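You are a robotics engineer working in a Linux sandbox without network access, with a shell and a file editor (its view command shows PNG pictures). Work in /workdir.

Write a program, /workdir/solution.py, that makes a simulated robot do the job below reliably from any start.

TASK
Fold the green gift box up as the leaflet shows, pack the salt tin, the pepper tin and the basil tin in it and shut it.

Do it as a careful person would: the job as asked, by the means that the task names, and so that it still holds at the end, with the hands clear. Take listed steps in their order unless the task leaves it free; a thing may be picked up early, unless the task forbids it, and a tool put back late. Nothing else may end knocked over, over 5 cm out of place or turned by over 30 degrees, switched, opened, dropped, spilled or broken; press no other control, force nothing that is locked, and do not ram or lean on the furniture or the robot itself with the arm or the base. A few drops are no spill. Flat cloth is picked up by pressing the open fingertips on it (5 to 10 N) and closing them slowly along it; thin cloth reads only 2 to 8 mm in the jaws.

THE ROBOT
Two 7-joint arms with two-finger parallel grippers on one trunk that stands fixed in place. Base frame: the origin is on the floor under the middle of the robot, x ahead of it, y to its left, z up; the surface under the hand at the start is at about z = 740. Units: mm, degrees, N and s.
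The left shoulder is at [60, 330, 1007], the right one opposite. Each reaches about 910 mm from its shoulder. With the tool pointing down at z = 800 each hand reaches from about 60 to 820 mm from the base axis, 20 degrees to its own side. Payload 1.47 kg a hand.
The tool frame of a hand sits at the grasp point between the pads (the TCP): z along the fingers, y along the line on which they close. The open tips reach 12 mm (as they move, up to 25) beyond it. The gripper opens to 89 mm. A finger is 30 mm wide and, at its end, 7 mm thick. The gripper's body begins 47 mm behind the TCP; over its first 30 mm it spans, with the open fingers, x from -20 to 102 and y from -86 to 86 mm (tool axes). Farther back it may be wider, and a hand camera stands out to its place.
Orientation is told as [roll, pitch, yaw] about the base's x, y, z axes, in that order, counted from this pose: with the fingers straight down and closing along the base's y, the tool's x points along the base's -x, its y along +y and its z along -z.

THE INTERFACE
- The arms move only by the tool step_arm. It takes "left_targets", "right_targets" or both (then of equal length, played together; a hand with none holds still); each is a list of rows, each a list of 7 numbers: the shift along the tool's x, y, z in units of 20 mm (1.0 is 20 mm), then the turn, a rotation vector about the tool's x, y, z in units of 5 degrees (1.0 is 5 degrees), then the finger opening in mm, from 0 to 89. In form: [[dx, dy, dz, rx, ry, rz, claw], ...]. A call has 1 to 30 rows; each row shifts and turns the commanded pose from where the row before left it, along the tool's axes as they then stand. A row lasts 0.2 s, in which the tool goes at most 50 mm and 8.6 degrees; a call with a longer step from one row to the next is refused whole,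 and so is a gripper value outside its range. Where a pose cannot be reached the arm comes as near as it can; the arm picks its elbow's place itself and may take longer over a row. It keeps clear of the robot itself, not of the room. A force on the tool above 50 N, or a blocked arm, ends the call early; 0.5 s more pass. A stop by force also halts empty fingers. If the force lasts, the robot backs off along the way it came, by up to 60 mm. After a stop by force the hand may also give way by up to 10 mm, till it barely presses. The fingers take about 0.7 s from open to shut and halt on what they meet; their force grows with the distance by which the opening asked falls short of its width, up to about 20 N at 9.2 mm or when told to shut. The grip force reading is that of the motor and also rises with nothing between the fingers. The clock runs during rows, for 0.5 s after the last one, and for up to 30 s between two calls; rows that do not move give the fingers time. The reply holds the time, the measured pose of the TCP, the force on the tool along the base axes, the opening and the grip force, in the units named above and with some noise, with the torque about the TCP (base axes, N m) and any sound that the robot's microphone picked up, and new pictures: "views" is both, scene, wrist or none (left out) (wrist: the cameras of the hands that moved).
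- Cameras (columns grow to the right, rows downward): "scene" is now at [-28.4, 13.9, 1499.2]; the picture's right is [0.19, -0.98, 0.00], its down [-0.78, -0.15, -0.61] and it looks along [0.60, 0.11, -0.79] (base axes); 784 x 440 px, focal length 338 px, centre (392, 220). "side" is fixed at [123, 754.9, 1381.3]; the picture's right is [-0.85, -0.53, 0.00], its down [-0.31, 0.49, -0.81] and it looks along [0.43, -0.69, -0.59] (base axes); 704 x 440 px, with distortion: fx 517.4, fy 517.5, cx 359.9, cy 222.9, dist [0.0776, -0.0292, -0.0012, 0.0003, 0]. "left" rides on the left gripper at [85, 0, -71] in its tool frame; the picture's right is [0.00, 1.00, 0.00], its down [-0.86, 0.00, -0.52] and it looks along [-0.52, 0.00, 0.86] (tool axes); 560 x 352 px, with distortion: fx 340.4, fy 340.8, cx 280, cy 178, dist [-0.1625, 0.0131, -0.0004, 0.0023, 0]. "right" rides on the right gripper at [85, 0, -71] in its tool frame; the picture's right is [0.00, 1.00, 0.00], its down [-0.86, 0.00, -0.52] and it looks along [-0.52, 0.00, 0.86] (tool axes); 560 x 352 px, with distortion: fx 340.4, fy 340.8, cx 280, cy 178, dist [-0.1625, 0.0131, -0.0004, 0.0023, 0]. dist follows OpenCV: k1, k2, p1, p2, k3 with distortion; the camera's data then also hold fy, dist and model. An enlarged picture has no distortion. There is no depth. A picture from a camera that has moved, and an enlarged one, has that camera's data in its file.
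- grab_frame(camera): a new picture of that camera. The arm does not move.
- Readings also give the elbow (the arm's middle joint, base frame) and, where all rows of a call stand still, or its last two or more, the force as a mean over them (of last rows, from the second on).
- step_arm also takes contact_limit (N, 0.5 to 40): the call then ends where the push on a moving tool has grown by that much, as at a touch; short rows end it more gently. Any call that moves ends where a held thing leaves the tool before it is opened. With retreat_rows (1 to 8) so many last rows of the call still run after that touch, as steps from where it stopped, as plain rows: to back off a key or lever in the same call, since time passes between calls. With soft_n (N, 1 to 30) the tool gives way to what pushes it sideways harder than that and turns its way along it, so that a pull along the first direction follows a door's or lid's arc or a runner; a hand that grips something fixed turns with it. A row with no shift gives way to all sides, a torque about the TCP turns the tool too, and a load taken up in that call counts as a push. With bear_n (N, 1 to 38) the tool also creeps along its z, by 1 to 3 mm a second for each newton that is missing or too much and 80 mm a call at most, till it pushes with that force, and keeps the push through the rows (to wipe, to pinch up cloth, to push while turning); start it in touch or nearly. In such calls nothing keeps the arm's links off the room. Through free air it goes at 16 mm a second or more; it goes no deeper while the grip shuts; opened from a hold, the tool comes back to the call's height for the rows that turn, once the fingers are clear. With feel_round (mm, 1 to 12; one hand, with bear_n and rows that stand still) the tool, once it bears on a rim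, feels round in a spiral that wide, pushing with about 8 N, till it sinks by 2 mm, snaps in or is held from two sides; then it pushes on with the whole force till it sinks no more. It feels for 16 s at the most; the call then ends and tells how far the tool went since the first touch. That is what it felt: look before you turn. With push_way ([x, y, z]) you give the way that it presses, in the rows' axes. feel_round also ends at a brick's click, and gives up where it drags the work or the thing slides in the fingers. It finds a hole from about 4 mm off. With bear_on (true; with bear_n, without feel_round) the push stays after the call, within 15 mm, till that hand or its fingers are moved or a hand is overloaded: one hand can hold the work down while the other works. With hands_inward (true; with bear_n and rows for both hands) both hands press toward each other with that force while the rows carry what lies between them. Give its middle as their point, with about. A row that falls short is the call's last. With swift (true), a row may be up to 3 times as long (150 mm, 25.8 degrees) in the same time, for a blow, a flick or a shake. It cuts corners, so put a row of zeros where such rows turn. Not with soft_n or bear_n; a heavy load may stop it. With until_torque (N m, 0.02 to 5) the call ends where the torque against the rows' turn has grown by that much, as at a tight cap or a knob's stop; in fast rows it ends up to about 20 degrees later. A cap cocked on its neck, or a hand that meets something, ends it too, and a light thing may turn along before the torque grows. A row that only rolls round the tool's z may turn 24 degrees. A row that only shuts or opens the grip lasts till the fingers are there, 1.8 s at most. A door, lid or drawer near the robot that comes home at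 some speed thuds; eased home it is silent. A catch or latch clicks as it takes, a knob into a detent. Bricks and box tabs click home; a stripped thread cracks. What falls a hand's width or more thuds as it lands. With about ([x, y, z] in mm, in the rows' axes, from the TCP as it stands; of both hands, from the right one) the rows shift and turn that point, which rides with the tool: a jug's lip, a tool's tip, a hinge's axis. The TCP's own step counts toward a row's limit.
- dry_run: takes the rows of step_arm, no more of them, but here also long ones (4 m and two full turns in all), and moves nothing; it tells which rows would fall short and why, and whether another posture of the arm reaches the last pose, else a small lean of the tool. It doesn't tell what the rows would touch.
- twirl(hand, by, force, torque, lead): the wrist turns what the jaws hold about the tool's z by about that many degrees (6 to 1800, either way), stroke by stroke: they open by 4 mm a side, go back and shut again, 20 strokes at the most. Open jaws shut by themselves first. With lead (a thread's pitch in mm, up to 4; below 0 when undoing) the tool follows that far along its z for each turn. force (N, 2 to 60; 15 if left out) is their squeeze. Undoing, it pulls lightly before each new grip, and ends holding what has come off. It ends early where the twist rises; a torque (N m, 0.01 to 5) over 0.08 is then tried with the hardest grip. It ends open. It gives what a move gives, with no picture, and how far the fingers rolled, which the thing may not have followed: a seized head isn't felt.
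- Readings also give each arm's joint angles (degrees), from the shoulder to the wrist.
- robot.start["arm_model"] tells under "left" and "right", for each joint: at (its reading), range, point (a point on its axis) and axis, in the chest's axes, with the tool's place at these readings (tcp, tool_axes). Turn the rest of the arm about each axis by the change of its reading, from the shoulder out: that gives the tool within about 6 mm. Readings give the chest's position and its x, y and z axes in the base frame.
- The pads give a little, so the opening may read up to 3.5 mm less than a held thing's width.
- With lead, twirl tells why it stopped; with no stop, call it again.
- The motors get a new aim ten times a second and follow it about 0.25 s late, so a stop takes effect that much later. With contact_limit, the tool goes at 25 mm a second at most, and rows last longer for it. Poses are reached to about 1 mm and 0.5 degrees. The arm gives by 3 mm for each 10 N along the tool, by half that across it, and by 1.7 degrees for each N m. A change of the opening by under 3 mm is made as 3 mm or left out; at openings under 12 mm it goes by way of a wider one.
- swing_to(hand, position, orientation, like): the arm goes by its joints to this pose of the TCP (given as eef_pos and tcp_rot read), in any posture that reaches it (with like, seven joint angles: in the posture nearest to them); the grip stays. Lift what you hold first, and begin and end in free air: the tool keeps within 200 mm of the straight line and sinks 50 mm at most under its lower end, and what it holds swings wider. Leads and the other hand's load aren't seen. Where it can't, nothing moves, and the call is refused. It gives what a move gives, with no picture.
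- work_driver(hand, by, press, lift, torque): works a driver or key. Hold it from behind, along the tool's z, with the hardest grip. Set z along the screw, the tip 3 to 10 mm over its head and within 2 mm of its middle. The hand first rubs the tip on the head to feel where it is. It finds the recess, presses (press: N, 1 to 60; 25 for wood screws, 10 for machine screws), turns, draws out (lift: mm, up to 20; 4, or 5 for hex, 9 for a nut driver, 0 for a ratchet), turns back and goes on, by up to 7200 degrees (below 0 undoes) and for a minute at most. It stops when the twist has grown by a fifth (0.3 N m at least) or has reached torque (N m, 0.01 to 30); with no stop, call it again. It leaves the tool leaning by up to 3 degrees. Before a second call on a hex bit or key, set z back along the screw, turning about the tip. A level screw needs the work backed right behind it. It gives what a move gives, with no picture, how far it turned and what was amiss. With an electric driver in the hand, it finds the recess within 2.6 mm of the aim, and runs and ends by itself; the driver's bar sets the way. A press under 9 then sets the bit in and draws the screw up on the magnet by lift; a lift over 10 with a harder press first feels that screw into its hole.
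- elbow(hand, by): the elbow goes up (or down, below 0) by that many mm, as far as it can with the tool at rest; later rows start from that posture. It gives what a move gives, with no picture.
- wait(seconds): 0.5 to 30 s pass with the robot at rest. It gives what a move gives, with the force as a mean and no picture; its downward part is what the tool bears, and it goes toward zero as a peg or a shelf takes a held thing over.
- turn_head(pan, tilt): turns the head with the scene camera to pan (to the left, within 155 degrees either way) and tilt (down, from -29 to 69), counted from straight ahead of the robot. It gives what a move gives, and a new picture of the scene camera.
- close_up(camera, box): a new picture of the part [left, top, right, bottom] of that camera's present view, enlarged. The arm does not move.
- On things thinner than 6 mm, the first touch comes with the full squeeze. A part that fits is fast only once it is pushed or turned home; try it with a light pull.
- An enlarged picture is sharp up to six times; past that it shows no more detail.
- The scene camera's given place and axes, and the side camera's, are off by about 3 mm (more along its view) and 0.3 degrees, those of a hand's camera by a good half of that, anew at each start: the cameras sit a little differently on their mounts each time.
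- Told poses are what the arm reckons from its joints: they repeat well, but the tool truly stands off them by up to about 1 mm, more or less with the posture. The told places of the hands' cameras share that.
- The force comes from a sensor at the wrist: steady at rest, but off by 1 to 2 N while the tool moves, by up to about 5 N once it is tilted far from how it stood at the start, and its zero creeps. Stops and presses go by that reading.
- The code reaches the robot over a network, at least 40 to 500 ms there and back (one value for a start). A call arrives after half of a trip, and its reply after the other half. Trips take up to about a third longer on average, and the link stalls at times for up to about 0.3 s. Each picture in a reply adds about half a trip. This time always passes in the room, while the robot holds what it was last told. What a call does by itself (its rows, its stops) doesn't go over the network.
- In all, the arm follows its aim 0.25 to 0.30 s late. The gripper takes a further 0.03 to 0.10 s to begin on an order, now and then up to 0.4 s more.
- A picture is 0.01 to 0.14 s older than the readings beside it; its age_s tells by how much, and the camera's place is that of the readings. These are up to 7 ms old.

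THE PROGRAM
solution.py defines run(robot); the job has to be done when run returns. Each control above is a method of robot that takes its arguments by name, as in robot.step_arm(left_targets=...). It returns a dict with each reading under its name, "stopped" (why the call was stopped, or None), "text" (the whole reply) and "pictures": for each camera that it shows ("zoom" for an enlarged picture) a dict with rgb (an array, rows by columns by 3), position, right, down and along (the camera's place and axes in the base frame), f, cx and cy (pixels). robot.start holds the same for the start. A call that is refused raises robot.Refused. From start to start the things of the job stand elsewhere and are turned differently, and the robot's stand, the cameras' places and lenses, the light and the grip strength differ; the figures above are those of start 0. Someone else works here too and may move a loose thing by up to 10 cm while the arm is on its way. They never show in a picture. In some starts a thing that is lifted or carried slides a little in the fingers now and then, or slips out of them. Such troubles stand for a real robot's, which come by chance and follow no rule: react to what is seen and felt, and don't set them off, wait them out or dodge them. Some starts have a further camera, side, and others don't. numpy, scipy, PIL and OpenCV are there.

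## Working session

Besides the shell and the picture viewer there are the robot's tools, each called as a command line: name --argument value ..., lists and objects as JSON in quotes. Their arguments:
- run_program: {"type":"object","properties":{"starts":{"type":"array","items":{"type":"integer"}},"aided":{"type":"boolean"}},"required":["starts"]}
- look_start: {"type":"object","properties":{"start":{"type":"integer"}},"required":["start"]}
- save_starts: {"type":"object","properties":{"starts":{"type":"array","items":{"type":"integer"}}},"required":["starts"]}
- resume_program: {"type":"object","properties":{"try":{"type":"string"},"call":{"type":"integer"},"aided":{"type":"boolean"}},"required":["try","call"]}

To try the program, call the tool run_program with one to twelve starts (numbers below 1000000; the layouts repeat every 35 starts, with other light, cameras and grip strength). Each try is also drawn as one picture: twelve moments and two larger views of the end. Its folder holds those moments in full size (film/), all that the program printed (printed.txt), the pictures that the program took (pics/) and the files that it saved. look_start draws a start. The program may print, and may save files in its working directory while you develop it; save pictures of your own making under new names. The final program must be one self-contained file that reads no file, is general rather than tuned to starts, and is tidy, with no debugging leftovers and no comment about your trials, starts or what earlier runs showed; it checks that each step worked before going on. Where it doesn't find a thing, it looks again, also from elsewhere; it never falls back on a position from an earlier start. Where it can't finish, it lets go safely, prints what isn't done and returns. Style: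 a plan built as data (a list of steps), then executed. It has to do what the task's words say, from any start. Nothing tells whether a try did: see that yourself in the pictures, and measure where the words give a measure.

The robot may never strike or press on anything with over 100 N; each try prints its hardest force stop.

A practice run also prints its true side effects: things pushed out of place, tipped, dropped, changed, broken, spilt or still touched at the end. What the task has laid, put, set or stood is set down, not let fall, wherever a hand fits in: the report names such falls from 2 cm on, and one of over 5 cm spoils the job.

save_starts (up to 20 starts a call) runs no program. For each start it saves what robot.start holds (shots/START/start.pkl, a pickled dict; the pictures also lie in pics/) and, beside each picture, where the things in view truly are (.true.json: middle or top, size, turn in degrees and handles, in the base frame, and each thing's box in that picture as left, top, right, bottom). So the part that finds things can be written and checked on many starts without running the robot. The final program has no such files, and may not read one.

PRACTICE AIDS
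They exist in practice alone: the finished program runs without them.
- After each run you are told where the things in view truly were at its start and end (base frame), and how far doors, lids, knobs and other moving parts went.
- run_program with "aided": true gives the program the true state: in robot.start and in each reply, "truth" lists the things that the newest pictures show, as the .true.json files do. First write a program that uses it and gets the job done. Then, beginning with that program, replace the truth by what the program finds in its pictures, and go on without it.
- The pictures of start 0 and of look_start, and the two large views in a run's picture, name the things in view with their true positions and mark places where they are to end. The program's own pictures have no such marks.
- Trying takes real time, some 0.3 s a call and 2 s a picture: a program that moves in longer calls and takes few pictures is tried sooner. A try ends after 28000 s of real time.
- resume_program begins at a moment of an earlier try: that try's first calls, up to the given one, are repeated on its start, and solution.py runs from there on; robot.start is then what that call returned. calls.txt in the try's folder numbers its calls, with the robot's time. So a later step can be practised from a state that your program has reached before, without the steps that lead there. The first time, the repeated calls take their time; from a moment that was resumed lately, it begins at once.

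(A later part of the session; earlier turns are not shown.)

```bash
cd /workdir; cat src/g_lid.py src/h_plan.py; cat dev/build.py dev/hook.py; cat dev/tr.sh dev/st.sh
```

```text
# ---------------------------------------------------------------- the lid's flaps

LID_HINGE = vec(0, 52.5, 64)


def lid_axes(angle):
    """Along the lid and its inward normal, at an angle that is 0 upright and 90 shut."""
    return vec(0, -sin(angle), cos(angle)), vec(0, -cos(angle), -sin(angle))


def tuck_grip(side, lid, tuck, out):
    """The grip on the tuck flap from its free edge, the fingertips out mm from its crease."""
    along, flap = lid_axes(lid)[0], lid_axes(lid + tuck)[0]
    return side.pose(LID_HINGE + X * 25 + along * 105 + flap * out, side.tool(-flap - X * tan(22), -X))


def fold_wing(job, hand):
    """Sweeps a wing inward with level fingers while the other hand holds the lid by its top."""
    arms, holder, lid = job.arms, OTHER[hand], job.angles["lid"]
    centre_box(job)
    side = job.side(hand)
    along, inward = lid_axes(lid)

    def pose_at(angle):
        flap, facing = X * cos(angle) + inward * sin(angle), inward * cos(angle) - X * sin(angle)
        tip = LID_HINGE + X * 77 + along * 60 + flap * 38 - facing * CARD / 2
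        return side.pose(tip, side.tool(-X, along), facing=facing)

    arms.take(holder, tuck_grip(job.side(holder), lid, 0, -6), 50, 82, 0)
    arms.approach(hand, pose_at(-22).moved(side.way(50, 0, 0)), 230)
    arms.bend(hand, pose_at, -22, job.top_angle(f"{hand} wing", 149, 90), 70)
    arms.shift(hand, side.way(70, 0, 0))
    arms.rest(hand)
    arms.release(holder, 40, 82)


def fold_tuck(job, hand):
    arms, holder = job.arms, OTHER[hand]
    centre_box(job)
    side, other, lid, start = job.side(hand), job.side(holder), job.angles["lid"], job.angles["tuck"]
    top = min(job.top_angle("tuck", 118, 62), 130)

    def pose_at(angle):
        return tuck_grip(side, np.interp(angle, (max(start, 30), top), (lid, 93 - top)), angle, 20)

    arms.hold_down(holder, other.pose((85.5, -10, 65.6), other.lean(20, 35), facing=-Z), 18, 160)
    arms.take(hand, pose_at(start), 50, 55, 250)
    arms.bend(hand, pose_at, start, top, 65, dwell=3)
    arms.release(hand, 40, 55)
    job.angles["tuck"] = 60
    arms.rest(hand)
    arms.shift(holder, Z * 25, step=6)


# ---------------------------------------------------------------- packing

PITCH = 12
TIN_SLOTS = (-50, 50, 0)


def gather_tins(arms, hand, side):
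    """Draws the outer tins toward the middle one by their tops, out of the way of the wings."""
    def over(height, gap):
        return side.pose((0, 5, height), side.lean(0, 0, -PITCH), gap)

    arms.move(hand, over(35, 44), over(35, 78), over(35, 78))
    if arms.move(hand, over(18, 78), contact_limit=3):
        arms.press(hand, 6, 78)
        offset = arms.aim[hand].point - over(0, 78).point
        arms.move(hand, *[over(0, gap).moved(offset) for gap in span(78, 54, 3.5)], bear_n=6)
    arms.shift(hand, Z * 25, step=12)


def pack_tin(job, tin):
    """Sets a tin down near the box's middle, where the hand has room, and pushes it to its slot."""
    arms = job.arms
    centre_box(job)
    job.find_tins([name for name in TINS if name not in job.packed])
    hand = nearer_hand(job.tins[tin])
    grip = tin_grip(hand, job.tins[tin], PITCH)
    if not arms.reaches(hand, grip.backed(100), grip):
        park_tin(job, tin, job.place.points([(u, v, 0) for u in span(-190, 190, 25) for v in span(-250, 300, 25)]))
    pick_tin(job, hand, tin, PITCH)
    side, slot = job.side(hand), SIGN[hand] * TIN_SLOTS[len(job.packed)]
    way = np.sign(slot)

    def inside(u, height, gap=0, v=2):
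        return side.pose((u, v, height), side.lean(0, 0, -PITCH), 40).opened(gap)

    def entry(u, gap):
        """The way in from the hand's own side, past the wing, over the wall and down."""
        return inside(210, 89, gap, -23), inside(u, 89, gap, -23), inside(u, 54, gap, -1)

    arms.approach(hand, entry(25 * way, 28)[0], 60)
    arms.check_hold(hand, ONE_TIN)
    arms.move(hand, *entry(25 * way, 28)[1:], step=25)
    set_down(arms, hand, inside(25 * way, 9), 44)
    if slot:
        arms.move(hand, inside(25 * way, 45, 44), inside(-12 * way, 45), inside(-12 * way, 45))
        arms.move(hand, inside(-12 * way, 12), contact_limit=4)
        arms.move(hand, inside(slot - 30 * way, 12), inside(15 * way, 12), step=8)
    else:
        gather_tins(arms, hand, side)
    arms.move(hand, *entry(15 * way, arms.aim[hand].gap)[::-1], step=25)


def tin_packed(job, tin):
    job.look()
    x, y, _ = job.place
    spot = spot_tin(job.box_view(job.place), tin, (x - 55, x + 55, y - 85, y + 85), CARD)
    if spot:
        job.packed.append(tin)
    return bool(spot)


# ---------------------------------------------------------------- shutting

def lid_fingers(side, lid, radius, lean=0, gap=89):
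    """One finger on the lid's back, radius from its crease, and the other toward the robot."""
    along, inward = lid_axes(lid)
    tip = LID_HINGE - X * 20 + along * radius + inward * 0.5 - vec(0, cos(lean), sin(lean)) * gap / 2
    return side.pose(tip, side.lean(90, 0, -lean), gap)


def lid_pinch(side, lid, tuck):
    """The fingers squeezing the lid and its tuck flap toward each other like a V."""
    (along, inward), (flap, under) = lid_axes(lid), lid_axes(lid + tuck)
    across = along * (105 - 72) + flap * 40 - (under + inward) * 0.5
    return lid_fingers(side, lid, 72, np.degrees(np.arctan2(-across[2], -across[1])), norm(across))


def shut_lid(job, hand):
    """Tips the lid forward, bends the tuck flap in behind the front wall, and presses the lid home.

    The other hand's fingertip keeps the box from sliding, first in front of it, then behind it.
    """
    arms, helper = job.arms, OTHER[hand]
    centre_box(job)
    side, other = job.side(hand), job.side(helper)
    front_stop = other.pose((58, -55.3, 54), other.lean(65, 62, -45), facing=Y)
    back_stop = other.pose((50, 55.3, 35), other.lean(115, 55, 35), facing=-Y)

    def off(stop, u, v):
        return stop.moved(other.way(u, v, u / 9))

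    def tipping(lid):
        return lid_fingers(side, lid, np.interp(lid, (-30, 0, 50), (104, 94, 72)), np.interp(lid, (30, 55), (0, -12)))

    start = min(job.angles["lid"] - 14, 40)
    arms.approach(helper, off(front_stop, 60, -25), 150)
    arms.move(helper, off(front_stop, 0, -25), front_stop, step=12)
    arms.approach(hand, tipping(start), 250)
    arms.move(hand, *map(tipping, span(start, 55, 5)), step=12)
    arms.move(helper, off(front_stop, 0, -25), off(front_stop, 90, -35), off(back_stop, 90, 20), off(back_stop, 0, 20))
    arms.move(helper, back_stop, step=8)
    arms.move(hand, *[lid_fingers(side, 55, 72, -12, gap) for gap in span(89, 66, 3.2)])
    arms.move(hand, *[lid_pinch(side, 55, tuck) for tuck in (*span(61, 116, 7), 116)], step=12)
    arms.move(hand, *[lid_pinch(side, lid, 116) for lid in (58, 61, 61, 64, 67, 67)], step=12)
    arms.move(hand, *[lid_fingers(side, 67, 72, 36 * (1 - t), 42 + 28 * t) for t in np.linspace(0, 1, 10)])
    arms.move(hand, *[lid_fingers(side, lid, 76, gap=70) for lid in span(68, 91, 2)], step=12)
    arms.wait(3)
    arms.move(hand, *[lid_fingers(side, lid, 76, gap=70) for lid in (88, 84, 78, 70, 60)], step=12)
    job.angles.update({"lid": 90, "tuck": 90})
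    arms.move(helper, off(back_stop, 0, 20), off(back_stop, 90, 20))


# ---------------------------------------------------------------- the plan

Step = namedtuple("Step", "name action check arguments", defaults=[()])
TRIES = 4


def stands(ranges):
    """A check that looks whether each named crease stands within its (low, high) angles."""
    def check(job, *_):
        job.look(ranges)
        return all(low <= job.angles[name] <= high for name, (low, high) in ranges.items())
    return check


def ears_stand(job, hand):
    return stands({f"{hand} {wall} ear": EAR_RANGE for wall in ("front", "back")})(job)


def side_creased(job, hand):
    job.look([f"{hand} {part}" for part in ("outer", "top", "inner")])
    return job.angles[f"{hand} outer"] > 35


def side_latched(job, hand):
    if hand in job.latched:
        job.look(["lid"])
    else:
        side_creased(job, hand)
    return hand in job.latched


PLAN = [
    Step("find the blank and the tins", survey, lambda job: len(job.tins) == len(TINS)),
    Step("move tins out of the way", make_room, room_made),
    Step("turn the blank square", shift_blank, blank_placed, ("flat",)),
    Step("check the head camera against the hands'", calibrate, lambda job: job.calibrated),
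    Step("pull the blank to the edge", shift_blank, blank_placed, ("edge",)),
    Step("fold the front wall up", fold_front, stands({"front": (76, 105)})),
    Step("fold the back wall up", fold_back, stands({"back": (72, 100), "lid": (-45, 45)})),
    Step("fold the left ears in", fold_ears, ears_stand, (LEFT,)),
    Step("fold the right ears in", fold_ears, ears_stand, (RIGHT,)),
    Step("fold the right side up", crease_side, side_creased, (RIGHT,)),
    Step("fold the left side up and latch it", latch_first_side, side_latched, (LEFT,)),
    Step("open the lid wide", bend_lid_back, stands({"lid": (-30, -8)}), (RIGHT,)),
    Step("latch the right side", latch_second_side, side_latched, (RIGHT,)),
    Step("fold the lid's right wing", fold_wing, stands({"right wing": (85, 110)}), (RIGHT,)),
    Step("fold the lid's left wing", fold_wing, stands({"left wing": (85, 110)}), (LEFT,)),
    Step("fold the tuck flap", fold_tuck, stands({"tuck": (50, 95), "lid": (-45, 0)}), (RIGHT,)),
    *[Step(f"pack the {tin} tin", pack_tin, tin_packed, (tin,)) for tin in TINS],
    Step("shut the lid", shut_lid, stands({"lid": (86, 100), "tuck": (-10, 115)}), (LEFT,)),
]


def let_go(arms):
    """Sets down or lets go of whatever is held, and draws the hands back along their fingers."""
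    for hand in HANDS:
        arms.aim[hand] = aim = arms.measured(hand, arms.aim[hand].gap)
        holding = arms.gap(hand) > aim.gap + ONE_CARD[0]
        if holding and arms.gap(hand) > ONE_TIN[0]:
            arms.shift(hand, Z * (TABLE_Z + 20 - aim.point[2]), contact_limit=3, loose=True)
        if holding:
            arms.grip(hand, arms.opening[hand])
    for hand in HANDS:
        if arms.aim[hand].point[2] < TABLE_Z + 260:
            arms.move(hand, arms.aim[hand].backed(85), step=15, loose=True)


def worked(job, step):
    """Takes the hands clear and checks a step; None where that cannot be seen."""
    for _ in range(2):
        try:
            job.arms.rest(*HANDS)
            return step.check(job, *step.arguments)
        except Trouble as trouble:
            print(f"Could not check '{step.name}': {trouble}")
    return None


def carry_out(job, step):
    """Does a step, and again from what is then seen, till its check holds."""
    for _ in range(TRIES):
        try:
            step.action(job, *step.arguments)
        except Trouble as trouble:
            print(f"Trouble in '{step.name}': {trouble}")
            with contextlib.suppress(Trouble):
                let_go(job.arms)
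        outcome = worked(job, step)
        if outcome is None or outcome:
            return bool(outcome)
    return False


def run(robot):
    job = Job(robot)
    for number, step in enumerate(PLAN):
        if not carry_out(job, step):
            print("Not done: " + "; ".join(left.name for left in PLAN[number:]))
            return
    print("The box is folded, packed and shut.")
"""build.py            final program
build.py dev [LAST]                dev hook, from the start
build.py dev LAST RUN FIRST        dev hook, resumed at step FIRST of RUN (prints the call to resume from)"""
import sys, glob, pickle
s = "".join(open(f).read() for f in sorted(glob.glob("/workdir/src/*.py")))
a = sys.argv[1:]
if a:
    if len(a) > 1: s += f"\nLAST = {a[1]}\n"
    if len(a) > 2:
        d = glob.glob(f"/workdir/runs/{a[2]}*")[0]
        call, st = pickle.load(open(d + "/states.pkl", "rb"))[int(a[3])]
        s += f"FIRST, OFFSET, STATE = {a[3]}, {call}, {st!r}\n"; print("resume", d.split("/")[-1], call)
    s += open("/workdir/dev/hook.py").read()
open("/workdir/solution.py", "w").write(s); compile(s, "solution.py", "exec")


# ================================================================ DEV HOOK (never in the final program)
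import pickle, time, traceback
FIRST, LAST = globals().get("FIRST", 0), globals().get("LAST", 99)
TRUE_NAMES = {"front": "front wall", "back": "back wall", "lid": "lid", "tuck": "tuck flap"}
for _s in HANDS:
    TRUE_NAMES.update({f"{_s} front ear": f"{_s} front ear", f"{_s} back ear": f"{_s} back ear", f"{_s} outer": f"{_s} outer wall",
                       f"{_s} top": f"{_s} wall top", f"{_s} inner": f"{_s} inner wall", f"{_s} wing": f"{_s} lid wing"})
SHORT = {n: "".join(w[0] for w in n.split()) if " " in n else n[:2] for n in TRUE_NAMES}
SHORT["lid"] = "LID"
LOG = open("trace.txt", "w")
TRUTH, FRESH, COUNT = {}, set(), [0]
def log(*a): print(*a, file=LOG, flush=True)
def note(rep):
    if rep.get("truth"):
        FRESH.clear()
    for t in rep.get("truth") or []:
        n = t["name"].replace("green gift box ", "").replace("green gift box", "box"); TRUTH[n] = t; FRESH.add(n)
def true_place():
    t = TRUTH.get("box"); return t and Place(*t["centre"][:2], wrap(t["yaw"] + 90))
def true_angles(): return {n: TRUTH[k]["now"] for n, k in TRUE_NAMES.items() if k in TRUTH and "now" in TRUTH[k]}
def r1(v): return np.round(np.array(v, float), 1).tolist()
_call = Arms.call
def call(self, control, **k):
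    COUNT[0] += 1
    if COUNT[0] > globals().get("MAX_CALLS", 1100) or (self.reading.get("time_s") or 0) > 2000: raise SystemExit("dev limit")
    try: rep = _call(self, control, **k)
    except Trouble as e:
        log(f"  [{COUNT[0]}] {control} REFUSED {e}"); raise
    note(rep)
    st = [f.name for f in traceback.extract_stack()[:-1] if f.name not in ("call", "play", "move", "run", "carry_out", "worked", "<module>", "shift", "_run_code", "_run_module_as_main")][-2:]
    hs = [h for h in HANDS if f"{h}_targets" in k or k.get("hand") == h]
    ex = [l[max(0, l.find("(row")):][:110] for l in rep["text"].split("\n") if "short" in l or "heard" in l]
    if control in ("step_arm", "swing_to", "wait", "elbow"):
        ta = true_angles()
        log(f"  [{COUNT[0]}] t={rep.get('time_s')} {'/'.join(st)} " + " ".join(
            f"{h[0].upper()} p={np.round(rep[h+'_eef_pos']).astype(int).tolist()} F={np.round(rep[h+'_wrist_force']).astype(int).tolist()} g={rep[h+'_finger_gap']}" + (f" q={np.round(rep[h+'_joint angles']).astype(int).tolist()}" if hs else "") for h in (hs or HANDS)),
            (rep["stopped"] or "")[:60], *ex, "|", " ".join(f"{SHORT[n]}={a:.{int(n[-3:] in ('top', 'ner', 'ter'))}f}" for n, a in ta.items() if abs(a) > 1.5 and TRUE_NAMES[n] in FRESH),
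            ("@%d,%d,%d" % true_place()) if "box" in FRESH else "")
    else: log(f"  [{COUNT[0]}] {control}", *ex)
    return rep
Arms.call = call
_look = Job.look
LOOKS = []
def look(self, moved=()):
    t0 = time.process_time(); before = (self.place and tuple(self.place), dict(self.angles), set(self.loose))
    try: _look(self, moved)
    finally:
        tp, ta = true_place(), true_angles()
        LOOKS.append(dict(call=COUNT[0], before=before, moved=list(moved), place=tuple(self.place), angles=dict(self.angles), tp=tp and tuple(tp), ta=ta,
                          err=self.head_error, fresh=set(FRESH)))
        pickle.dump(LOOKS, open("looks.pkl", "wb"))
        log(f"LOOK [{COUNT[0]}] {r1(self.place)} err={tp and r1([self.place.x-tp.x, self.place.y-tp.y, wrap(self.place.yaw-tp.yaw)])}",
            " ".join(f"{SHORT[n]}={self.angles[n]:.0f}/{ta.get(n, np.nan):.0f}{'' if TRUE_NAMES[n] in FRESH else '?'}" for n in TRUE_NAMES if n in self.loose), f"{time.process_time()-t0:.1f}s",
            *([r1(tp.local(TRUTH[t + " tin"]["centre"])[:2]) + [round(wrap(TRUTH[t + " tin"]["yaw"] - tp.yaw, 180))] for t in TINS] if "tuck" in self.loose else []))
Job.look = look
_fit_tin = fit_tin
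def fit_tin(view, tin, near):
    p = _fit_tin(view, tin, near); t = TRUTH.get(tin + " tin")
    log(f"TIN {tin} {p and r1(p)} err={p and t and r1([p.x-t['centre'][0], p.y-t['centre'][1], wrap(p.yaw-t['yaw'],180)])}")
    return p
def run(robot):
    note(robot.start); job = Job(robot)
    if FIRST:
        state = pickle.loads(STATE); job.__dict__.update(state)
        job.table, job.place = Table(*job.table), Place(*job.place); job.tins = {k: v and Place(*v) for k, v in job.tins.items()}
        job.head = View(job.arms.call("grab_frame", camera="scene")["pictures"]["scene"])
        COUNT[0] += OFFSET
    states = {}
    for number, step in enumerate(PLAN):
        if not FIRST <= number <= LAST + 1: continue
        st = {k: v for k, v in job.__dict__.items() if k not in ("arms", "head")}
        st.update(table=job.table and tuple(job.table), place=job.place and tuple(job.place), tins={k: v and tuple(v) for k, v in job.tins.items()})
        states[number] = (COUNT[0], pickle.dumps(st)); pickle.dump(states, open("states.pkl", "wb"))
        if number > LAST: break
        log(f"STEP {number} {step.name} (call {COUNT[0]}) table={job.table and r1(job.table)}")
        if not carry_out(job, step):
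            print("Not done:", number, step.name); log("FAILED"); return
    tp = true_place(); log("TINS", [r1(tp.local(TRUTH[t + " tin"]["centre"])) for t in TINS], {SHORT[k]: round(v) for k, v in true_angles().items()})
    log("END", COUNT[0]); print("ok", COUNT[0])
#!/bin/bash
# tr.sh RUN [pattern] [width] [lines]: summary of a run's trace
for d in /workdir/runs/$1*; do echo "== $(basename $d)"; grep -E "${2:-^[A-Z]|REFUSED|short|heard}" $d/trace.txt | cut -c1-${3:-190} | head -${4:-60}; done
#!/bin/bash
# st.sh RUN STEP [from,to lines] [width] [keepq]
d=$(ls -d /workdir/runs/$1 | head -1); echo "== $(basename $d)"
awk -v s=$2 '/^STEP /{f=($2==s)} f' $d/trace.txt | { if [ -z "$5" ]; then sed -E 's/ q=\[[^]]*\]//g'; else cat; fi; } | sed -E 's/ t=[0-9.]*//; s/stopped in row ([0-9]+) \([a-z]* hand\): /STOP\1 /; s/, /,/g' | sed -n "${3:-1,40}p" | cut -c1-${4:-170}
```

```bash
cd /workdir; dev/st.sh 075_start42 6 1,70 330 q; cat dev/k2.py; cat dev/kin.py | head -80
```

```text
== 075_start42
STEP 6 fold the back wall up (call 80) table=[385.7,391.0,-403.0]
  [81] take/approach L p=[414,36,880] F=[0,0,0] g=40.0 q=[-67,-9,107,130,9,44,-57]  | fr=87 lfe=-13 rfe=-13 @476,-3,-2
  [82] take/approach L p=[415,36,854] F=[0,-1,1] g=40.0 q=[-73,-14,113,131,16,41,-63]  | fr=87 lfe=-13 rfe=-13 @476,-3,-2
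  [83] take/slide_on L p=[418,36,798] F=[0,0,1] g=40.0 q=[-84,-23,124,132,29,35,-72]  | fr=87 lfe=-13 rfe=-13 @476,-3,-2
  [84] slide_on/grip L p=[418,36,798] F=[0,0,1] g=2.8 q=[-84,-23,124,132,29,35,-72]  | fr=86 lfe=-13 rfe=-13 @475,-3,-2
  [85] slide_on/wait L p=[418,36,798] F=[0,0,1] g=2.8 R p=[440,-340,1020] F=[0,0,0] g=0.0  | fr=86 lfe=-13 rfe=-13 @475,-3,-2
  [86] lift_back/hold_front L p=[436,35,799] F=[0,0,1] g=2.8 q=[-91,-27,128,125,32,43,-75]  | fr=90 lfe=-13 rfe=-13 @490,-3,0
  [87] lift_back/approach R p=[662,-163,940] F=[0,1,1] g=60.1 q=[-45,51,59,92,25,56,-13]  | fr=90 lfe=-13 rfe=-13 @489,-3,0
  [88] lift_back/approach R p=[663,-163,898] F=[0,1,1] g=60.1 q=[-43,54,57,93,24,54,-16]  | fr=90 lfe=-13 rfe=-13 @490,-3,0
  [89] fold_back/lift_back R p=[663,-163,899] F=[0,1,1] g=60.1 q=[-18,40,21,90,54,67,-32]  | fr=90 lfe=-13 rfe=-13 @490,-3,0
  [90] fold_back/lift_back L p=[436,74,837] F=[0,0,1] g=2.8 q=[-102,-8,129,138,56,37,-109]  | fr=89 lfe=-13 lo=12.3 lt=6.7 li=6.0 rfe=-13 @489,13,0
  [91] lift_back/slide_on R p=[662,-85,858] F=[0,1,1] g=60.1 q=[-12,45,23,90,57,58,-33]  | fr=89 lfe=-13 lo=12.2 lt=6.7 li=6.0 rfe=-13 @489,13,0
  [92] slide_on/grip R p=[662,-86,858] F=[0,1,1] g=2.8 q=[-12,45,23,90,57,58,-33]  | fr=90 lfe=-13 lo=11.8 lt=6.7 li=6.0 rfe=-13 @489,14,0
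  [93] slide_on/wait L p=[436,74,837] F=[0,0,1] g=2.8 R p=[662,-86,858] F=[0,1,1] g=2.8  | fr=90 lfe=-13 lo=11.8 lt=6.7 li=6.0 rfe=-13 @489,14,0
  [94] fold_back/lift_back L p=[435,35,799] F=[-4,2,3] g=3.1 q=[-91,-26,128,125,31,42,-74] R p=[508,-116,856] F=[4,1,3] g=3.1 q=[-44,46,43,123,68,67,-175]  | fr=90 ba=100 LID=11 lfe=-13 rfe=-13 @488,-4,-1
  [95] lift_back/grip R p=[508,-116,857] F=[1,2,1] g=13.3 q=[-44,46,43,123,69,66,-175]  | fr=91 ba=98 LID=12 lfe=-13 rfe=-13 @489,-4,0
  [96] fold_back/lift_back R p=[504,-112,865] F=[0,1,1] g=13.3 q=[-41,18,50,136,83,44,-167]  | fr=92 ba=98 LID=12 lfe=-13 rfe=-13 rw=2 @489,-4,0
  [97] lift_back/grip R p=[505,-112,866] F=[2,0,3] g=3.1 q=[-41,18,50,136,83,44,-167]  | fr=91 ba=100 LID=10 lfe=-13 rfe=-13 @489,-4,-1
  [98] release/grip L p=[436,34,798] F=[-1,0,1] g=30.1 q=[-91,-27,128,125,32,42,-74]  | fr=87 ba=98 LID=13 tu=-3 lfe=-13 rfe=-13 rw=-2 @488,-2,-2
  [99] lift_back/release L p=[436,35,848] F=[-1,0,0] g=30.1 q=[-85,-20,121,124,24,48,-69]  | fr=87 ba=98 LID=13 tu=-4 lfe=-13 rfe=-13 ro=2.3 rw=-6 @493,2,-7
  [100] fold_back/lift_back L p=[376,234,888] F=[0,0,1] g=30.1 q=[-105,37,124,150,-36,59,-44]  | fr=87 ba=97 LID=14 lfe=-13 rfe=-13 ro=1.8 rw=-5 @491,1,-5
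  [101] fold_back/bend R p=[496,-110,858] F=[0,1,2] g=2.8 q=[-46,21,56,138,85,41,-174] STOP4 the force on the tool passed  | fr=87 ba=104 LID=12 lfe=-13 rfe=-13 @484,-2,0
  [102] fold_back/bend R p=[534,-112,871] F=[0,1,2] g=2.8 q=[-40,26,49,126,64,45,-141]  | fr=87 ba=83 LID=12 lfe=-13 rfe=-13 @484,-4,0
  [103] let_go/grip R p=[534,-113,870] F=[0,1,1] g=59.2 q=[-40,26,49,126,64,46,-140]  | ba=54 LID=7 lfe=-13 @446,12,-18
  [104] let_go L p=[376,235,974] F=[0,0,0] g=30.1 q=[-107,43,134,140,-31,74,-45]  | fr=87 ba=53 LID=7 rfe=-13 @445,12,-18
  [105] let_go R p=[528,-186,914] F=[0,1,1] g=59.2 q=[-49,17,46,126,60,60,-138]  | ba=52 LID=7 lfe=-13 rfe=-13 @444,11,-19
  [106] rest/lift L p=[375,234,1021] F=[0,0,0] g=30.1 q=[-106,43,138,134,-28,82,-46]  | ba=52 LID=7 lfe=-13 rfe=-13 @444,11,-19
  [107] rest L p=[440,340,1020] F=[0,0,1] g=30.1 q=[-99,51,122,124,-41,89,-94]  | fr=87 ba=52 LID=7 rfe=-13 @444,11,-19
  [108] rest L p=[440,340,1020] F=[0,0,1] g=30.1 q=[-98,52,122,124,-42,90,-93]  | fr=87 ba=52 LID=7 rfe=-13 @444,11,-19
  [109] rest/lift R p=[528,-186,1021] F=[0,1,1] g=59.2 q=[-52,2,46,122,62,75,-129]  | ba=52 LID=7 lfe=-13 @444,11,-19
  [110] rest R p=[440,-341,1021] F=[0,1,0] g=59.2 q=[-54,-28,43,127,20,75,-150]  | lfe=-13 @444,11,-19
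  [111] rest R p=[441,-340,1020] F=[0,0,0] g=59.2 q=[-107,42,124,125,-34,83,-100]  | lfe=-13 @444,11,-19
  [112] close_up
  [113] close_up
  [114] close_up
LOOK [114] [443.9,11.2,-19.2] err=[-0.1,0.2,-0.2] fr=86/87? ba=52/52? LID=7/7? 1.7s
  [115] take/approach L p=[397,68,880] F=[0,-1,1] g=40.0 q=[-59,20,100,136,-30,48,-49]  | fr=87 ba=52 LID=7 lfe=-13 rfe=-13 @444,11,-19
  [116] take/approach L p=[398,67,854] F=[0,0,1] g=40.0 q=[-51,18,90,137,-30,43,-49]  | fr=87 ba=52 LID=7 lfe=-13 rfe=-13 @444,11,-19
  [117] take/slide_on L p=[401,66,799] F=[0,-1,0] g=40.0 q=[-31,22,67,138,-38,35,-43]  | fr=87 ba=52 LID=7 lfe=-13 rfe=-13 @444,11,-19
  [118] slide_on/grip L p=[402,66,799] F=[0,0,0] g=2.8 q=[-30,22,67,138,-38,35,-43]  | fr=86 ba=52 LID=7 lfe=-13 rfe=-13 @443,11,-19
  [119] slide_on/wait L p=[402,66,799] F=[0,0,0] g=2.8 R p=[441,-340,1020] F=[0,0,0] g=59.2  | fr=86 ba=52 LID=7 lfe=-13 rfe=-13 @443,11,-19
  [120] lift_back/hold_front L p=[436,35,799] F=[0,0,1] g=2.8 q=[-17,29,56,124,-36,44,-27]  | fr=90 ba=51 LID=7 lfe=-13 rfe=-13 @490,-3,0
  [121] lift_back/approach R p=[611,-118,984] F=[0,0,1] g=59.2 q=[-56,52,77,107,15,47,-61]  | fr=90 ba=50 lfe=-13 rfe=-13 @490,-3,0
  [122] fold_back/lift_back R p=[611,-118,984] F=[0,1,1] g=59.2 q=[-30,26,37,103,54,63,-84]  | fr=90 ba=50 lfe=-13 rfe=-13 @490,-3,0
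  [123] fold_back/lift_back L p=[436,74,840] F=[0,-2,5] g=2.8 q=[-58,36,81,142,-24,24,-51]  | fr=90 ba=40 lfe=-13 lbe=3 lo=3.5 lt=14.3 li=8.6 rfe=-13 @490,13,0
  [124] lift_back/slide_on R p=[612,-72,959] F=[-1,1,1] g=59.2 q=[-25,29,39,104,55,56,-85] STOP4 the force on the tool changed | fr=90 ba=41 LID=7 lfe=-13 lbe=2 lo=3.3 lt=11.7 rfe=-13 @491,18,1
  [125] let_go/grip L p=[436,75,839] F=[0,0,1] g=40.0 q=[-58,36,81,142,-24,24,-50]  | fr=85 ba=42 LID=5 lfe=-13 rfe=-13 @500,33,10
  [126] let_go L p=[436,114,914] F=[0,0,0] g=40.0 q=[-80,40,102,141,-22,40,-51]  | fr=85 LID=5 lfe=-13 @500,33,10
  [127] let_go R p=[611,-148,999] F=[0,1,1] g=59.2 q=[-32,24,36,102,53,68,-84]  | fr=85 ba=43 LID=5 lfe=-13 rfe=-13 @500,33,10
  [128] rest/lift L p=[436,116,1020] F=[0,0,0] g=40.0 q=[-86,43,118,131,-18,56,-48]  | fr=85 LID=5 lfe=-13 rfe=-13 @500,33,10
  [129] rest L p=[441,340,1019] F=[0,0,1] g=40.0 q=[-98,52,121,124,-42,90,-94]  | ba=43 LID=5 rfe=-13 @500,33,10
  [130] rest L p=[440,340,1019] F=[0,0,0] g=40.0 q=[-98,53,122,124,-43,90,-93]  | ba=43 LID=5 rfe=-13 @500,33,10
  [131] rest/lift R p=[610,-148,1020] F=[0,1,1] g=59.2 q=[-32,23,36,101,53,70,-82]  | LID=5 rfe=-13 @500,33,10
  [132] rest R p=[440,-339,1020] F=[0,0,0] g=59.2 q=[-36,-22,30,127,12,73,-142]  | lfe=-13 rfe=-13 @500,33,10
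  [133] rest R p=[440,-340,1020] F=[0,0,0] g=59.2 q=[-107,43,124,125,-34,83,-100]  | lfe=-13 rfe=-13 @500,33,10
  [134] close_up
LOOK [134] [499.8,33.0,10.0] err=[-0.1,0.0,0.0] fr=84/85? ba=49/43? LID=-1/5? 0.8s
  [135] take/approach L p=[429,59,880] F=[0,0,0] g=40.0 q=[-42,12,81,130,-23,46,-25]  | fr=85 ba=43 LID=5 lfe=-13 rfe=-13 @500,33,10
  [136] take/approach L p=[429,59,853] F=[0,-1,0] g=40.0 q=[-33,16,72,131,-29,44,-21]  | fr=85 ba=43 LID=5 lfe=-13 rfe=-13 @500,33,10
  [137] take/slide_on L p=[434,60,798] F=[0,-1,0] g=40.0 q=[-21,24,58,131,-42,38,-12]  | fr=85 ba=43 LID=5 lfe=-13 rfe=-13 @500,33,10
  [138] slide_on/grip L p=[434,60,798] F=[0,0,0] g=2.8 q=[-21,24,58,131,-42,38,-12]  | fr=84 ba=43 LID=5 lfe=-13 rfe=-13 @499,32,10
  [139] slide_on/wait L p=[434,60,798] F=[0,-1,1] g=2.8 R p=[440,-340,1020] F=[0,0,0] g=59.2  | fr=84 ba=43 LID=5 lfe=-13 rfe=-13 @499,32,10
  [140] lift_back/hold_front L p=[436,35,799] F=[0,-1,1] g=2.8 q=[-19,32,60,124,-39,46,-24]  | fr=89 ba=43 LID=5 lfe=-13 rfe=-13 @490,-4,0
  [141] lift_back/approach R p=[623,-121,976] F=[-1,1,1] g=59.2 q=[-53,51,73,104,18,48,-52]  | fr=90 ba=44 lfe=-13 rfe=-13 @490,-4,0
  [142] fold_back/lift_back R p=[622,-122,977] F=[0,1,1] g=59.2 q=[-27,28,34,100,54,64,-72]  | fr=90 ba=44 lfe=-13 rfe=-13 @490,-4,0
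  [143] fold_back/lift_back L p=[436,73,840] F=[0,-2,5] g=2.8 q=[-59,40,82,141,-31,26,-46]  | fr=90 ba=39 lfe=-13 lbe=2 lo=3.6 lt=14.6 li=8.5 rfe=-13 @490,12,0
  [144] lift_back/slide_on R p=[623,-45,936] F=[0,1,1] g=59.2 q=[-19,34,36,100,56,53,-73]  | fr=90 ba=38 LID=5 lfe=-13 lbe=2 lo=3.8 lt=14.4 rfe=-13 @490,12,0
  [145] slide_on/grip R p=[624,-46,935] F=[1,0,1] g=3.1 q=[-19,34,36,100,56,53,-73]  | fr=91 ba=46 lfe=-13 lo=3.1 lt=14.8 rfe=-13 @490,12,0
  [146] slide_on/wait L p=[436,73,840] F=[-2,-1,6] g=3.1 R p=[624,-46,935] F=[1,0,1] g=3.1  | fr=91 ba=46 lfe=-13 lo=3.1 lt=14.8 rfe=-13 @490,12,0
  [147] fold_back/lift_back L p=[435,33,800] F=[-3,-3,1] g=3.1 q=[-18,30,58,124,-38,45,-25] R p=[508,-115,856] F=[4,4,2] g=3.1 q=[-46,48,46,123,66,64,-174]  | fr=90 ba=101 LID=10 lfe=-13 rfe=-13 @489,-6,-1
import glob, pickle, numpy as np
from scipy.spatial.transform import Rotation as Rot
exec("".join(open(f).read() for f in sorted(glob.glob("/workdir/src/*.py"))))
exec(open('/workdir/dev/kin.py').read())
S=pickle.load(open('/workdir/shots/2/start.pkl','rb'))
K={h:Kin(S['arm_model'][h],S['chest position']) for h in('left','right')}
def follow(h,q,poses,show=True):
    for p in poses:
        q,e=K[h].ik(p.point,p.axes,q); P=K[h].fk(q)[2]
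        if show: print(np.round(q).astype(int).tolist(),'elbow',np.round(P[3]).astype(int).tolist(),'wrist',np.round(P[4]).astype(int).tolist(),round(e,1))
    return q
def swivel(h,q,pose,dirn,n=60,step=3):
    out=[]; k=K[h]; prev=None
    for i in range(n):
        t,Q,P,A=k.fk(q); J=np.c_[np.cross(A,t-P)/200,A].T
        nv=np.linalg.svd(J)[2][-1]
        if prev is None:
            dz=k.fk(q+nv)[2][3][2]-P[3][2]; nv=nv*np.sign(dz)*dirn
        elif nv@prev<0: nv=-nv
        prev=nv; q2,e=k.ik(pose.point,pose.axes,q+nv*step)
        if e>.5: break
        q=q2; out.append(q)
    return out
def show(h,q):
    P=K[h].fk(q)[2]; print(np.round(q).astype(int).tolist(),'elbow',np.round(P[3]).astype(int).tolist(),'wrist',np.round(P[4]).astype(int).tolist())
class Kin:
    def __init__(s,m,chest):
        s.at=np.array(m['at'],float); s.rng=np.array(m['range'],float)
        s.pt=np.array(m['point'],float)+np.array(chest); s.ax=np.array(m['axis'],float); s.ax/=np.linalg.norm(s.ax,axis=1)[:,None]
        s.tcp=np.array(m['tcp'],float)+np.array(chest); s.R=np.array(m['tool_axes'],float).T
        u,_,vt=np.linalg.svd(s.R); s.R=u@vt
    def fk(s,q):
        R=np.eye(3); t=np.zeros(3); P=[];A=[]
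        Rs=Rot.from_rotvec(s.ax*np.radians(np.asarray(q)-s.at)[:,None]).as_matrix()
        for i in range(7):
            P.append(R@s.pt[i]+t); A.append(R@s.ax[i])
            t=R@(s.pt[i]-Rs[i]@s.pt[i])+t; R=R@Rs[i]
        return R@s.tcp+t,R@s.R,np.array(P),np.array(A)
    def ik(s,p,R,q,pull=None,it=60):
        q=np.array(q,float)
        for k in range(it):
            t,Q,P,A=s.fk(q)
            e=np.r_[(p-t)/200,Rot.from_matrix(R@Q.T).as_rotvec()]
            J=np.c_[np.cross(A,t-P)/200,A].T
            Ji=J.T@np.linalg.inv(J@J.T+1e-3*np.eye(6))
            d=Ji@e
            if pull is not None and k<it-10: d+=(np.eye(7)-Ji@J)@np.radians(pull-q)*0.3
            elif np.linalg.norm(e)<1e-4: break
            d=np.degrees(d); d*=min(1,15/max(1e-9,np.abs(d).max()))
            q=np.clip(q+d,s.rng[:,0]+3,s.rng[:,1]-3)
        t,Q,P,A=s.fk(q)
        return q,np.linalg.norm(p-t)+200*np.linalg.norm(Rot.from_matrix(R@Q.T).as_rotvec())
```

```bash
cd /workdir; for s in 3 13 15 17 36 39 51; do dev/st.sh 075_start$s 6 1,40 330 q | grep -E "==|bend|fold_back/lift_back R|slide_on" | cut -c1-220; done
```

```text
== 075_start3
  [115] take/slide_on L p=[421,10,799] F=[0,0,0] g=40.0 q=[-14,31,58,125,-42,44,-20]  | fr=88 lfe=-16 rfe=-16 @477,-28,-2
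  [116] slide_on/grip L p=[421,10,799] F=[0,0,0] g=2.9 q=[-14,31,58,125,-42,44,-20]  | fr=87 lfe=-16 rfe=-16 @477,-28,-2
  [117] slide_on/wait L p=[421,10,799] F=[0,0,0] g=2.9 R p=[440,-340,1020] F=[0,0,0] g=0.0  | fr=87 lfe=-16 rfe=-16 @477,-28,-2
  [121] fold_back/lift_back R p=[662,-187,899] F=[0,0,0] g=60.0 q=[-20,40,19,90,54,70,-33]  | fr=90 lfe=-16 rfe=-16 @490,-26,0
  [123] lift_back/slide_on R p=[663,-110,858] F=[-1,0,0] g=60.0 q=[-13,44,22,91,57,60,-34]  | fr=90 lfe=-16 lo=12.5 lt=6.7 li=6.0 rfe=-16 @490,-10,0
  [124] slide_on/grip R p=[662,-110,858] F=[-1,0,0] g=2.9 q=[-13,44,22,91,57,60,-34]  | fr=90 lfe=-16 lo=12.5 lt=6.7 li=6.0 rfe=-16 @490,-10,0
  [125] slide_on/wait L p=[435,49,837] F=[0,0,0] g=2.9 R p=[662,-110,858] F=[-1,0,0] g=2.9  | fr=90 lfe=-16 lo=12.5 lt=6.7 li=6.0 rfe=-16 @490,-10,0
  [128] fold_back/lift_back R p=[504,-136,865] F=[0,-1,1] g=13.3 q=[-42,17,47,136,80,48,-167]  | fr=91 ba=100 LID=9 lfe=-16 rfe=-16 rw=2 @490,-26,0
  [133] fold_back/bend R p=[439,-136,819] F=[1,-1,3] g=2.9 q=[-86,87,68,161,9,-14,-177]  | fr=87 ba=137 LID=10 rfe=-16 rbe=-2 @485,-28,-1
  [134] bend/wait L p=[376,211,889] F=[0,0,0] g=29.9 R p=[439,-136,819] F=[0,-1,3] g=2.9  | fr=87 ba=138 LID=8 rfe=-16 rbe=-5 @485,-27,-1
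  [135] fold_back/bend R p=[536,-136,872] F=[0,0,0] g=2.9 q=[-66,52,75,130,23,29,-117]  | fr=87 ba=94 LID=2 lfe=-16 rfe=-16 @497,-28,0
== 075_start13
  [102] take/slide_on L p=[365,57,799] F=[0,0,0] g=40.0 q=[-75,-11,119,143,13,30,-54]  | fr=87 lfe=-13 rfe=-13 @425,22,3
  [103] slide_on/grip L p=[365,57,799] F=[0,0,0] g=2.9 q=[-75,-11,119,143,13,30,-54]  | fr=86 lfe=-13 rfe=-13 @424,22,3
  [104] slide_on/wait L p=[365,57,799] F=[0,0,0] g=2.9 R p=[440,-340,1020] F=[0,0,0] g=0.0  | fr=86 lfe=-13 rfe=-13 @424,22,3
  [108] fold_back/lift_back R p=[660,-138,899] F=[0,0,0] g=60.1 q=[-16,39,20,92,56,65,-32]  | fr=90 lfe=-13 rfe=-13 @488,22,0
  [110] lift_back/slide_on R p=[661,-60,858] F=[0,0,0] g=60.1 q=[-9,45,23,90,59,56,-33]  | fr=89 lfe=-13 lo=12.3 lt=6.6 li=5.9 rfe=-13 @488,37,0
  [111] slide_on/grip R p=[660,-61,858] F=[0,0,0] g=2.9 q=[-9,45,23,90,59,56,-33]  | fr=90 lfe=-13 lo=11.8 lt=6.6 li=5.9 rfe=-13 @488,38,0
  [112] slide_on/wait L p=[434,99,838] F=[0,0,1] g=2.9 R p=[660,-61,858] F=[0,0,0] g=2.9  | fr=90 lfe=-13 lo=11.8 lt=6.6 li=5.9 rfe=-13 @488,38,0
  [115] fold_back/lift_back R p=[502,-88,865] F=[1,-1,0] g=13.3 q=[-43,21,56,136,85,39,-168]  | fr=91 ba=99 LID=10 lfe=-13 rfe=-13 rw=2 @487,21,0
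  [120] fold_back/bend R p=[437,-87,819] F=[1,0,2] g=2.9 q=[-74,94,69,160,10,-26,-176]  | fr=86 ba=137 LID=9 rfe=-13 rbe=-2 @478,21,1
  [121] bend/wait L p=[374,259,889] F=[0,0,0] g=29.9 R p=[438,-87,818] F=[0,0,1] g=2.9  | fr=86 ba=137 LID=9 rfe=-13 rbe=-3 @478,21,1
  [122] fold_back/bend R p=[532,-87,871] F=[0,0,0] g=2.9 q=[-58,50,74,130,31,23,-119]  | fr=86 ba=92 LID=3 lfe=-13 rfe=-13 rw=2 @490,20,2
== 075_start15
  [139] take/slide_on L p=[422,10,798] F=[0,0,0] g=40.0 q=[-91,-24,133,126,26,37,-68]  | fr=88 lfe=-19 rfe=-19 @478,-29,-2
  [140] slide_on/grip L p=[422,10,799] F=[0,0,0] g=2.8 q=[-91,-24,133,126,26,37,-68]  | fr=87 lfe=-19 rfe=-19 @477,-28,-2
  [141] slide_on/wait L p=[422,10,799] F=[0,0,0] g=2.8 R p=[440,-340,1020] F=[0,0,0] g=0.0  | fr=87 lfe=-19 rfe=-19 @477,-29,-2
  [145] fold_back/lift_back R p=[663,-187,898] F=[0,0,0] g=60.0 q=[-20,40,19,89,54,70,-32]  | fr=90 lfe=-19 rfe=-19 @490,-27,0
  [147] lift_back/slide_on R p=[663,-110,858] F=[0,0,0] g=60.0 q=[-13,45,22,90,57,60,-34]  | fr=89 lfe=-19 lo=12.2 lt=6.7 li=6.0 rfe=-19 @490,-11,0
  [148] slide_on/grip R p=[662,-110,857] F=[0,0,0] g=2.8 q=[-13,45,22,90,57,60,-34]  | fr=90 lfe=-19 lo=11.8 lt=6.7 li=5.9 rfe=-19 @490,-11,0
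  [149] slide_on/wait L p=[436,49,838] F=[0,0,0] g=2.8 R p=[662,-110,858] F=[0,0,0] g=2.8  | fr=90 lfe=-19 lo=11.8 lt=6.7 li=5.9 rfe=-19 @490,-11,0
  [152] fold_back/lift_back R p=[504,-137,865] F=[2,-1,1] g=13.1 q=[-42,17,47,136,80,48,-167]  | fr=92 ba=99 LID=10 lfe=-19 rfe=-19 rw=2 @489,-28,0
  [157] fold_back/bend R p=[439,-136,819] F=[1,0,3] g=2.8 q=[-86,87,68,161,10,-14,-177]  | fr=88 ba=136 LID=10 rfe=-19 rbe=-2 @480,-28,1
  [158] bend/wait L p=[376,210,888] F=[0,0,0] g=29.9 R p=[439,-136,818] F=[0,-1,3] g=2.8  | fr=88 ba=137 LID=9 rfe=-19 rbe=-4 @480,-28,1
  [159] fold_back/bend R p=[536,-136,871] F=[0,-1,0] g=2.8 q=[-66,52,75,130,23,28,-116]  | fr=88 ba=93 LID=2 lfe=-19 rfe=-19 rw=2 @494,-29,2
== 075_start17
  [112] take/slide_on L p=[321,84,799] F=[0,0,0] g=40.0 q=[-56,14,96,151,-28,34,-27]  | fr=89 lfe=-23 rfe=-23 @376,47,-1
  [113] slide_on/grip L p=[321,84,799] F=[-1,0,0] g=2.9 q=[-56,14,96,151,-28,33,-27]  | fr=89 lfe=-23 rfe=-23 @376,47,-1
  [114] slide_on/wait L p=[321,84,799] F=[0,0,0] g=2.9 R p=[440,-339,1020] F=[0,0,0] g=0.0  | fr=89 lfe=-23 rfe=-23 @376,47,-1
  [118] fold_back/lift_back R p=[611,-112,899] F=[0,1,0] g=60.1 q=[-22,33,30,105,58,59,-34]  | fr=90 lfe=-23 rfe=-23 @439,48,0
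  [120] lift_back/slide_on R p=[610,-36,858] F=[0,1,0] g=60.1 q=[-14,40,32,103,61,48,-36]  | fr=90 lfe=-23 lo=12.6 lt=6.9 li=6.1 rfe=-23 @439,64,0
  [121] slide_on/grip R p=[610,-36,858] F=[0,0,0] g=2.9 q=[-14,40,32,103,61,48,-36]  | fr=90 lfe=-23 lo=12.6 lt=6.9 li=6.1 rfe=-23 @439,64,0
  [122] slide_on/wait L p=[385,123,838] F=[-1,1,0] g=2.9 R p=[610,-36,858] F=[0,1,0] g=2.9  | fr=90 lfe=-23 lo=12.6 lt=6.9 li=6.1 rfe=-23 @439,64,0
  [125] fold_back/lift_back R p=[453,-62,865] F=[1,0,1] g=13.2 q=[-64,56,88,146,64,2,-160]  | fr=91 ba=99 LID=10 lfe=-23 rfe=-23 rw=2 @439,48,0
  [130] fold_back/bend R p=[387,-61,821] F=[0,-1,7] g=3.3 q=[-71,98,64,166,4,-36,-177]  | fr=89 ba=136 LID=11 rfe=-23 @435,48,0
  [131] bend/wait L p=[325,283,889] F=[-1,0,0] g=29.9 R p=[386,-61,820] F=[-1,-1,5] g=3.3  | fr=89 ba=138 LID=10 rfe=-23 rbe=-4 @435,48,0
  [132] fold_back/bend R p=[484,-62,872] F=[0,1,0] g=3.3 q=[-61,52,81,140,33,15,-120]  | fr=89 ba=90 LID=8 lfe=-23 rfe=-23 @438,46,1
== 075_start36
  [83] take/slide_on L p=[415,81,798] F=[0,0,0] g=40.0 q=[-88,-15,126,139,17,30,-62]  | fr=86 lfe=-11 rfe=-11 @477,47,4
  [84] slide_on/grip L p=[415,81,798] F=[0,0,0] g=2.8 q=[-88,-15,126,139,17,30,-62]  | fr=85 lfe=-11 rfe=-11 @477,47,4
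  [85] slide_on/wait L p=[415,81,798] F=[0,0,0] g=2.8 R p=[440,-340,1020] F=[0,0,0] g=0.0  | fr=85 lfe=-11 rfe=-11 @477,47,4
  [89] fold_back/lift_back R p=[663,-114,899] F=[0,0,0] g=60.1 q=[-14,40,21,91,57,63,-30]  | fr=90 lfe=-11 rfe=-11 @491,48,0
  [91] lift_back/slide_on R p=[662,-36,858] F=[0,0,0] g=60.1 q=[-7,46,24,89,60,54,-31]  | fr=90 lfe=-12 lo=10.9 lt=8.0 li=7.3 rfe=-11 @490,64,0
  [92] slide_on/grip R p=[662,-36,858] F=[0,0,0] g=2.8 q=[-7,46,24,89,60,54,-31]  | fr=90 lfe=-12 lo=10.9 lt=7.6 li=7.0 rfe=-11 @490,64,0
  [93] slide_on/wait L p=[436,124,837] F=[0,0,1] g=2.8 R p=[662,-36,858] F=[0,0,0] g=2.8  | fr=90 lfe=-12 lo=10.9 lt=7.6 li=7.0 rfe=-11 @490,64,0
  [96] fold_back/lift_back R p=[504,-64,865] F=[1,0,0] g=13.3 q=[-44,27,62,134,85,32,-168]  | fr=92 ba=100 LID=9 lfe=-11 rfe=-11 rw=2 @490,47,0
  [101] fold_back/bend R p=[440,-63,820] F=[1,0,3] g=3.1 q=[-69,97,70,158,10,-30,-177]  | fr=85 ba=136 LID=11 rfe=-11 @485,47,0
  [102] bend/wait L p=[376,285,889] F=[0,0,0] g=30.1 R p=[439,-63,820] F=[0,0,2] g=3.1  | fr=85 ba=136 LID=10 rfe=-11 rbe=-3 @485,47,0
  [103] fold_back/bend R p=[535,-62,871] F=[0,1,0] g=3.1 q=[-52,50,73,128,35,22,-120]  | fr=85 ba=90 LID=7 lfe=-11 rfe=-11 @489,48,1
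== 075_start39
  [117] take/slide_on L p=[369,79,798] F=[0,0,0] g=40.0 q=[-74,-9,115,145,12,29,-54]  | fr=87 lfe=-13 rfe=-13 @428,46,4
  [118] slide_on/grip L p=[369,79,798] F=[0,0,0] g=3.0 q=[-74,-9,115,145,12,29,-54]  | fr=87 lfe=-13 rfe=-13 @428,46,4
  [119] slide_on/wait L p=[369,79,798] F=[0,0,0] g=3.0 R p=[440,-340,1020] F=[0,0,0] g=0.0  | fr=87 lfe=-13 rfe=-13 @428,46,4
  [123] fold_back/lift_back R p=[661,-112,899] F=[0,0,0] g=59.9 q=[-17,41,25,91,54,61,-29]  | fr=90 lfe=-13 rfe=-13 @489,49,0
  [125] lift_back/slide_on R p=[661,-36,858] F=[1,0,-1] g=59.9 q=[-9,47,27,89,56,52,-30]  | fr=89 lfe=-13 lo=12.4 lt=6.7 li=5.9 rfe=-13 @489,65,0
  [126] slide_on/grip R p=[661,-36,858] F=[1,-1,-1] g=3.0 q=[-9,47,27,89,56,52,-30]  | fr=90 lfe=-13 lo=12.0 lt=6.6 li=5.9 rfe=-13 @489,65,0
  [127] slide_on/wait L p=[435,124,838] F=[0,0,1] g=3.0 R p=[661,-36,858] F=[1,0,-1] g=3.0  | fr=90 lfe=-13 lo=12.0 lt=6.6 li=5.9 rfe=-13 @489,65,0
  [130] fold_back/lift_back R p=[502,-63,865] F=[2,-1,0] g=13.3 q=[-43,26,62,134,85,33,-168]  | fr=92 ba=100 LID=9 lfe=-13 rfe=-13 rw=2 @488,48,0
  [135] fold_back/bend R p=[439,-62,822] F=[2,-1,4] g=3.3 q=[-68,97,70,158,10,-30,-177]  | fr=87 ba=136 LID=10 rfe=-13 @485,48,0
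  [136] bend/wait L p=[374,285,889] F=[-1,-1,0] g=30.0 R p=[438,-62,821] F=[1,-1,3] g=3.3  | fr=87 ba=137 LID=9 rfe=-13 rbe=-4 @485,48,0
  [137] fold_back/bend R p=[534,-62,872] F=[0,0,-1] g=3.3 q=[-53,50,74,129,35,21,-120]  | fr=87 ba=90 LID=7 lfe=-13 rfe=-13 @490,48,0
== 075_start51
  [103] take/slide_on L p=[422,-15,799] F=[1,0,0] g=40.0 q=[-90,-27,133,122,28,39,-67]  | fr=88 lfe=-16 rfe=-16 @478,-54,-2
  [104] slide_on/grip L p=[422,-15,799] F=[0,0,0] g=2.9 q=[-90,-27,133,122,28,39,-67]  | fr=87 lfe=-16 rfe=-16 @478,-54,-2
  [105] slide_on/wait L p=[422,-15,799] F=[0,0,1] g=2.9 R p=[440,-340,1020] F=[0,0,0] g=0.0  | fr=87 lfe=-16 rfe=-16 @478,-54,-2
  [109] fold_back/lift_back R p=[662,-212,899] F=[-1,-1,0] g=60.1 q=[-18,40,14,88,56,74,-34]  | fr=90 lfe=-16 rfe=-16 @490,-52,0
  [111] lift_back/slide_on R p=[662,-136,858] F=[-1,0,-1] g=60.1 q=[-12,44,17,91,59,64,-36]  | fr=89 lfe=-16 lo=12.4 lt=6.7 li=5.9 rfe=-16 @490,-36,0
  [112] slide_on/grip R p=[662,-135,858] F=[-1,-1,-1] g=2.9 q=[-12,44,17,91,59,64,-36]  | fr=90 lfe=-16 lo=12.2 lt=6.6 li=5.9 rfe=-16 @490,-35,0
  [113] slide_on/wait L p=[436,24,838] F=[0,0,0] g=2.9 R p=[662,-135,858] F=[-1,-1,0] g=2.9  | fr=90 lfe=-16 lo=12.2 lt=6.6 li=5.9 rfe=-16 @490,-35,0
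  [116] fold_back/lift_back R p=[504,-162,865] F=[0,0,0] g=13.3 q=[-37,15,38,136,78,53,-167]  | fr=92 ba=99 LID=9 lfe=-16 rfe=-16 rw=2 @489,-52,0
  [121] fold_back/bend R p=[439,-162,820] F=[1,0,4] g=3.2 q=[-91,84,56,159,-42,-7,-136]  | fr=87 ba=136 LID=10 rfe=-16 @485,-53,0
  [122] bend/wait L p=[376,184,889] F=[0,0,0] g=30.0 R p=[439,-162,820] F=[0,0,4] g=3.2  | fr=87 ba=137 LID=10 rfe=-16 rbe=-3 @485,-53,0
  [123] fold_back/bend R p=[535,-162,872] F=[-1,-1,0] g=2.9 q=[-74,68,78,131,-10,30,-94]  | fr=87 ba=90 LID=6 lfe=-16 rfe=-16 @492,-53,0
```

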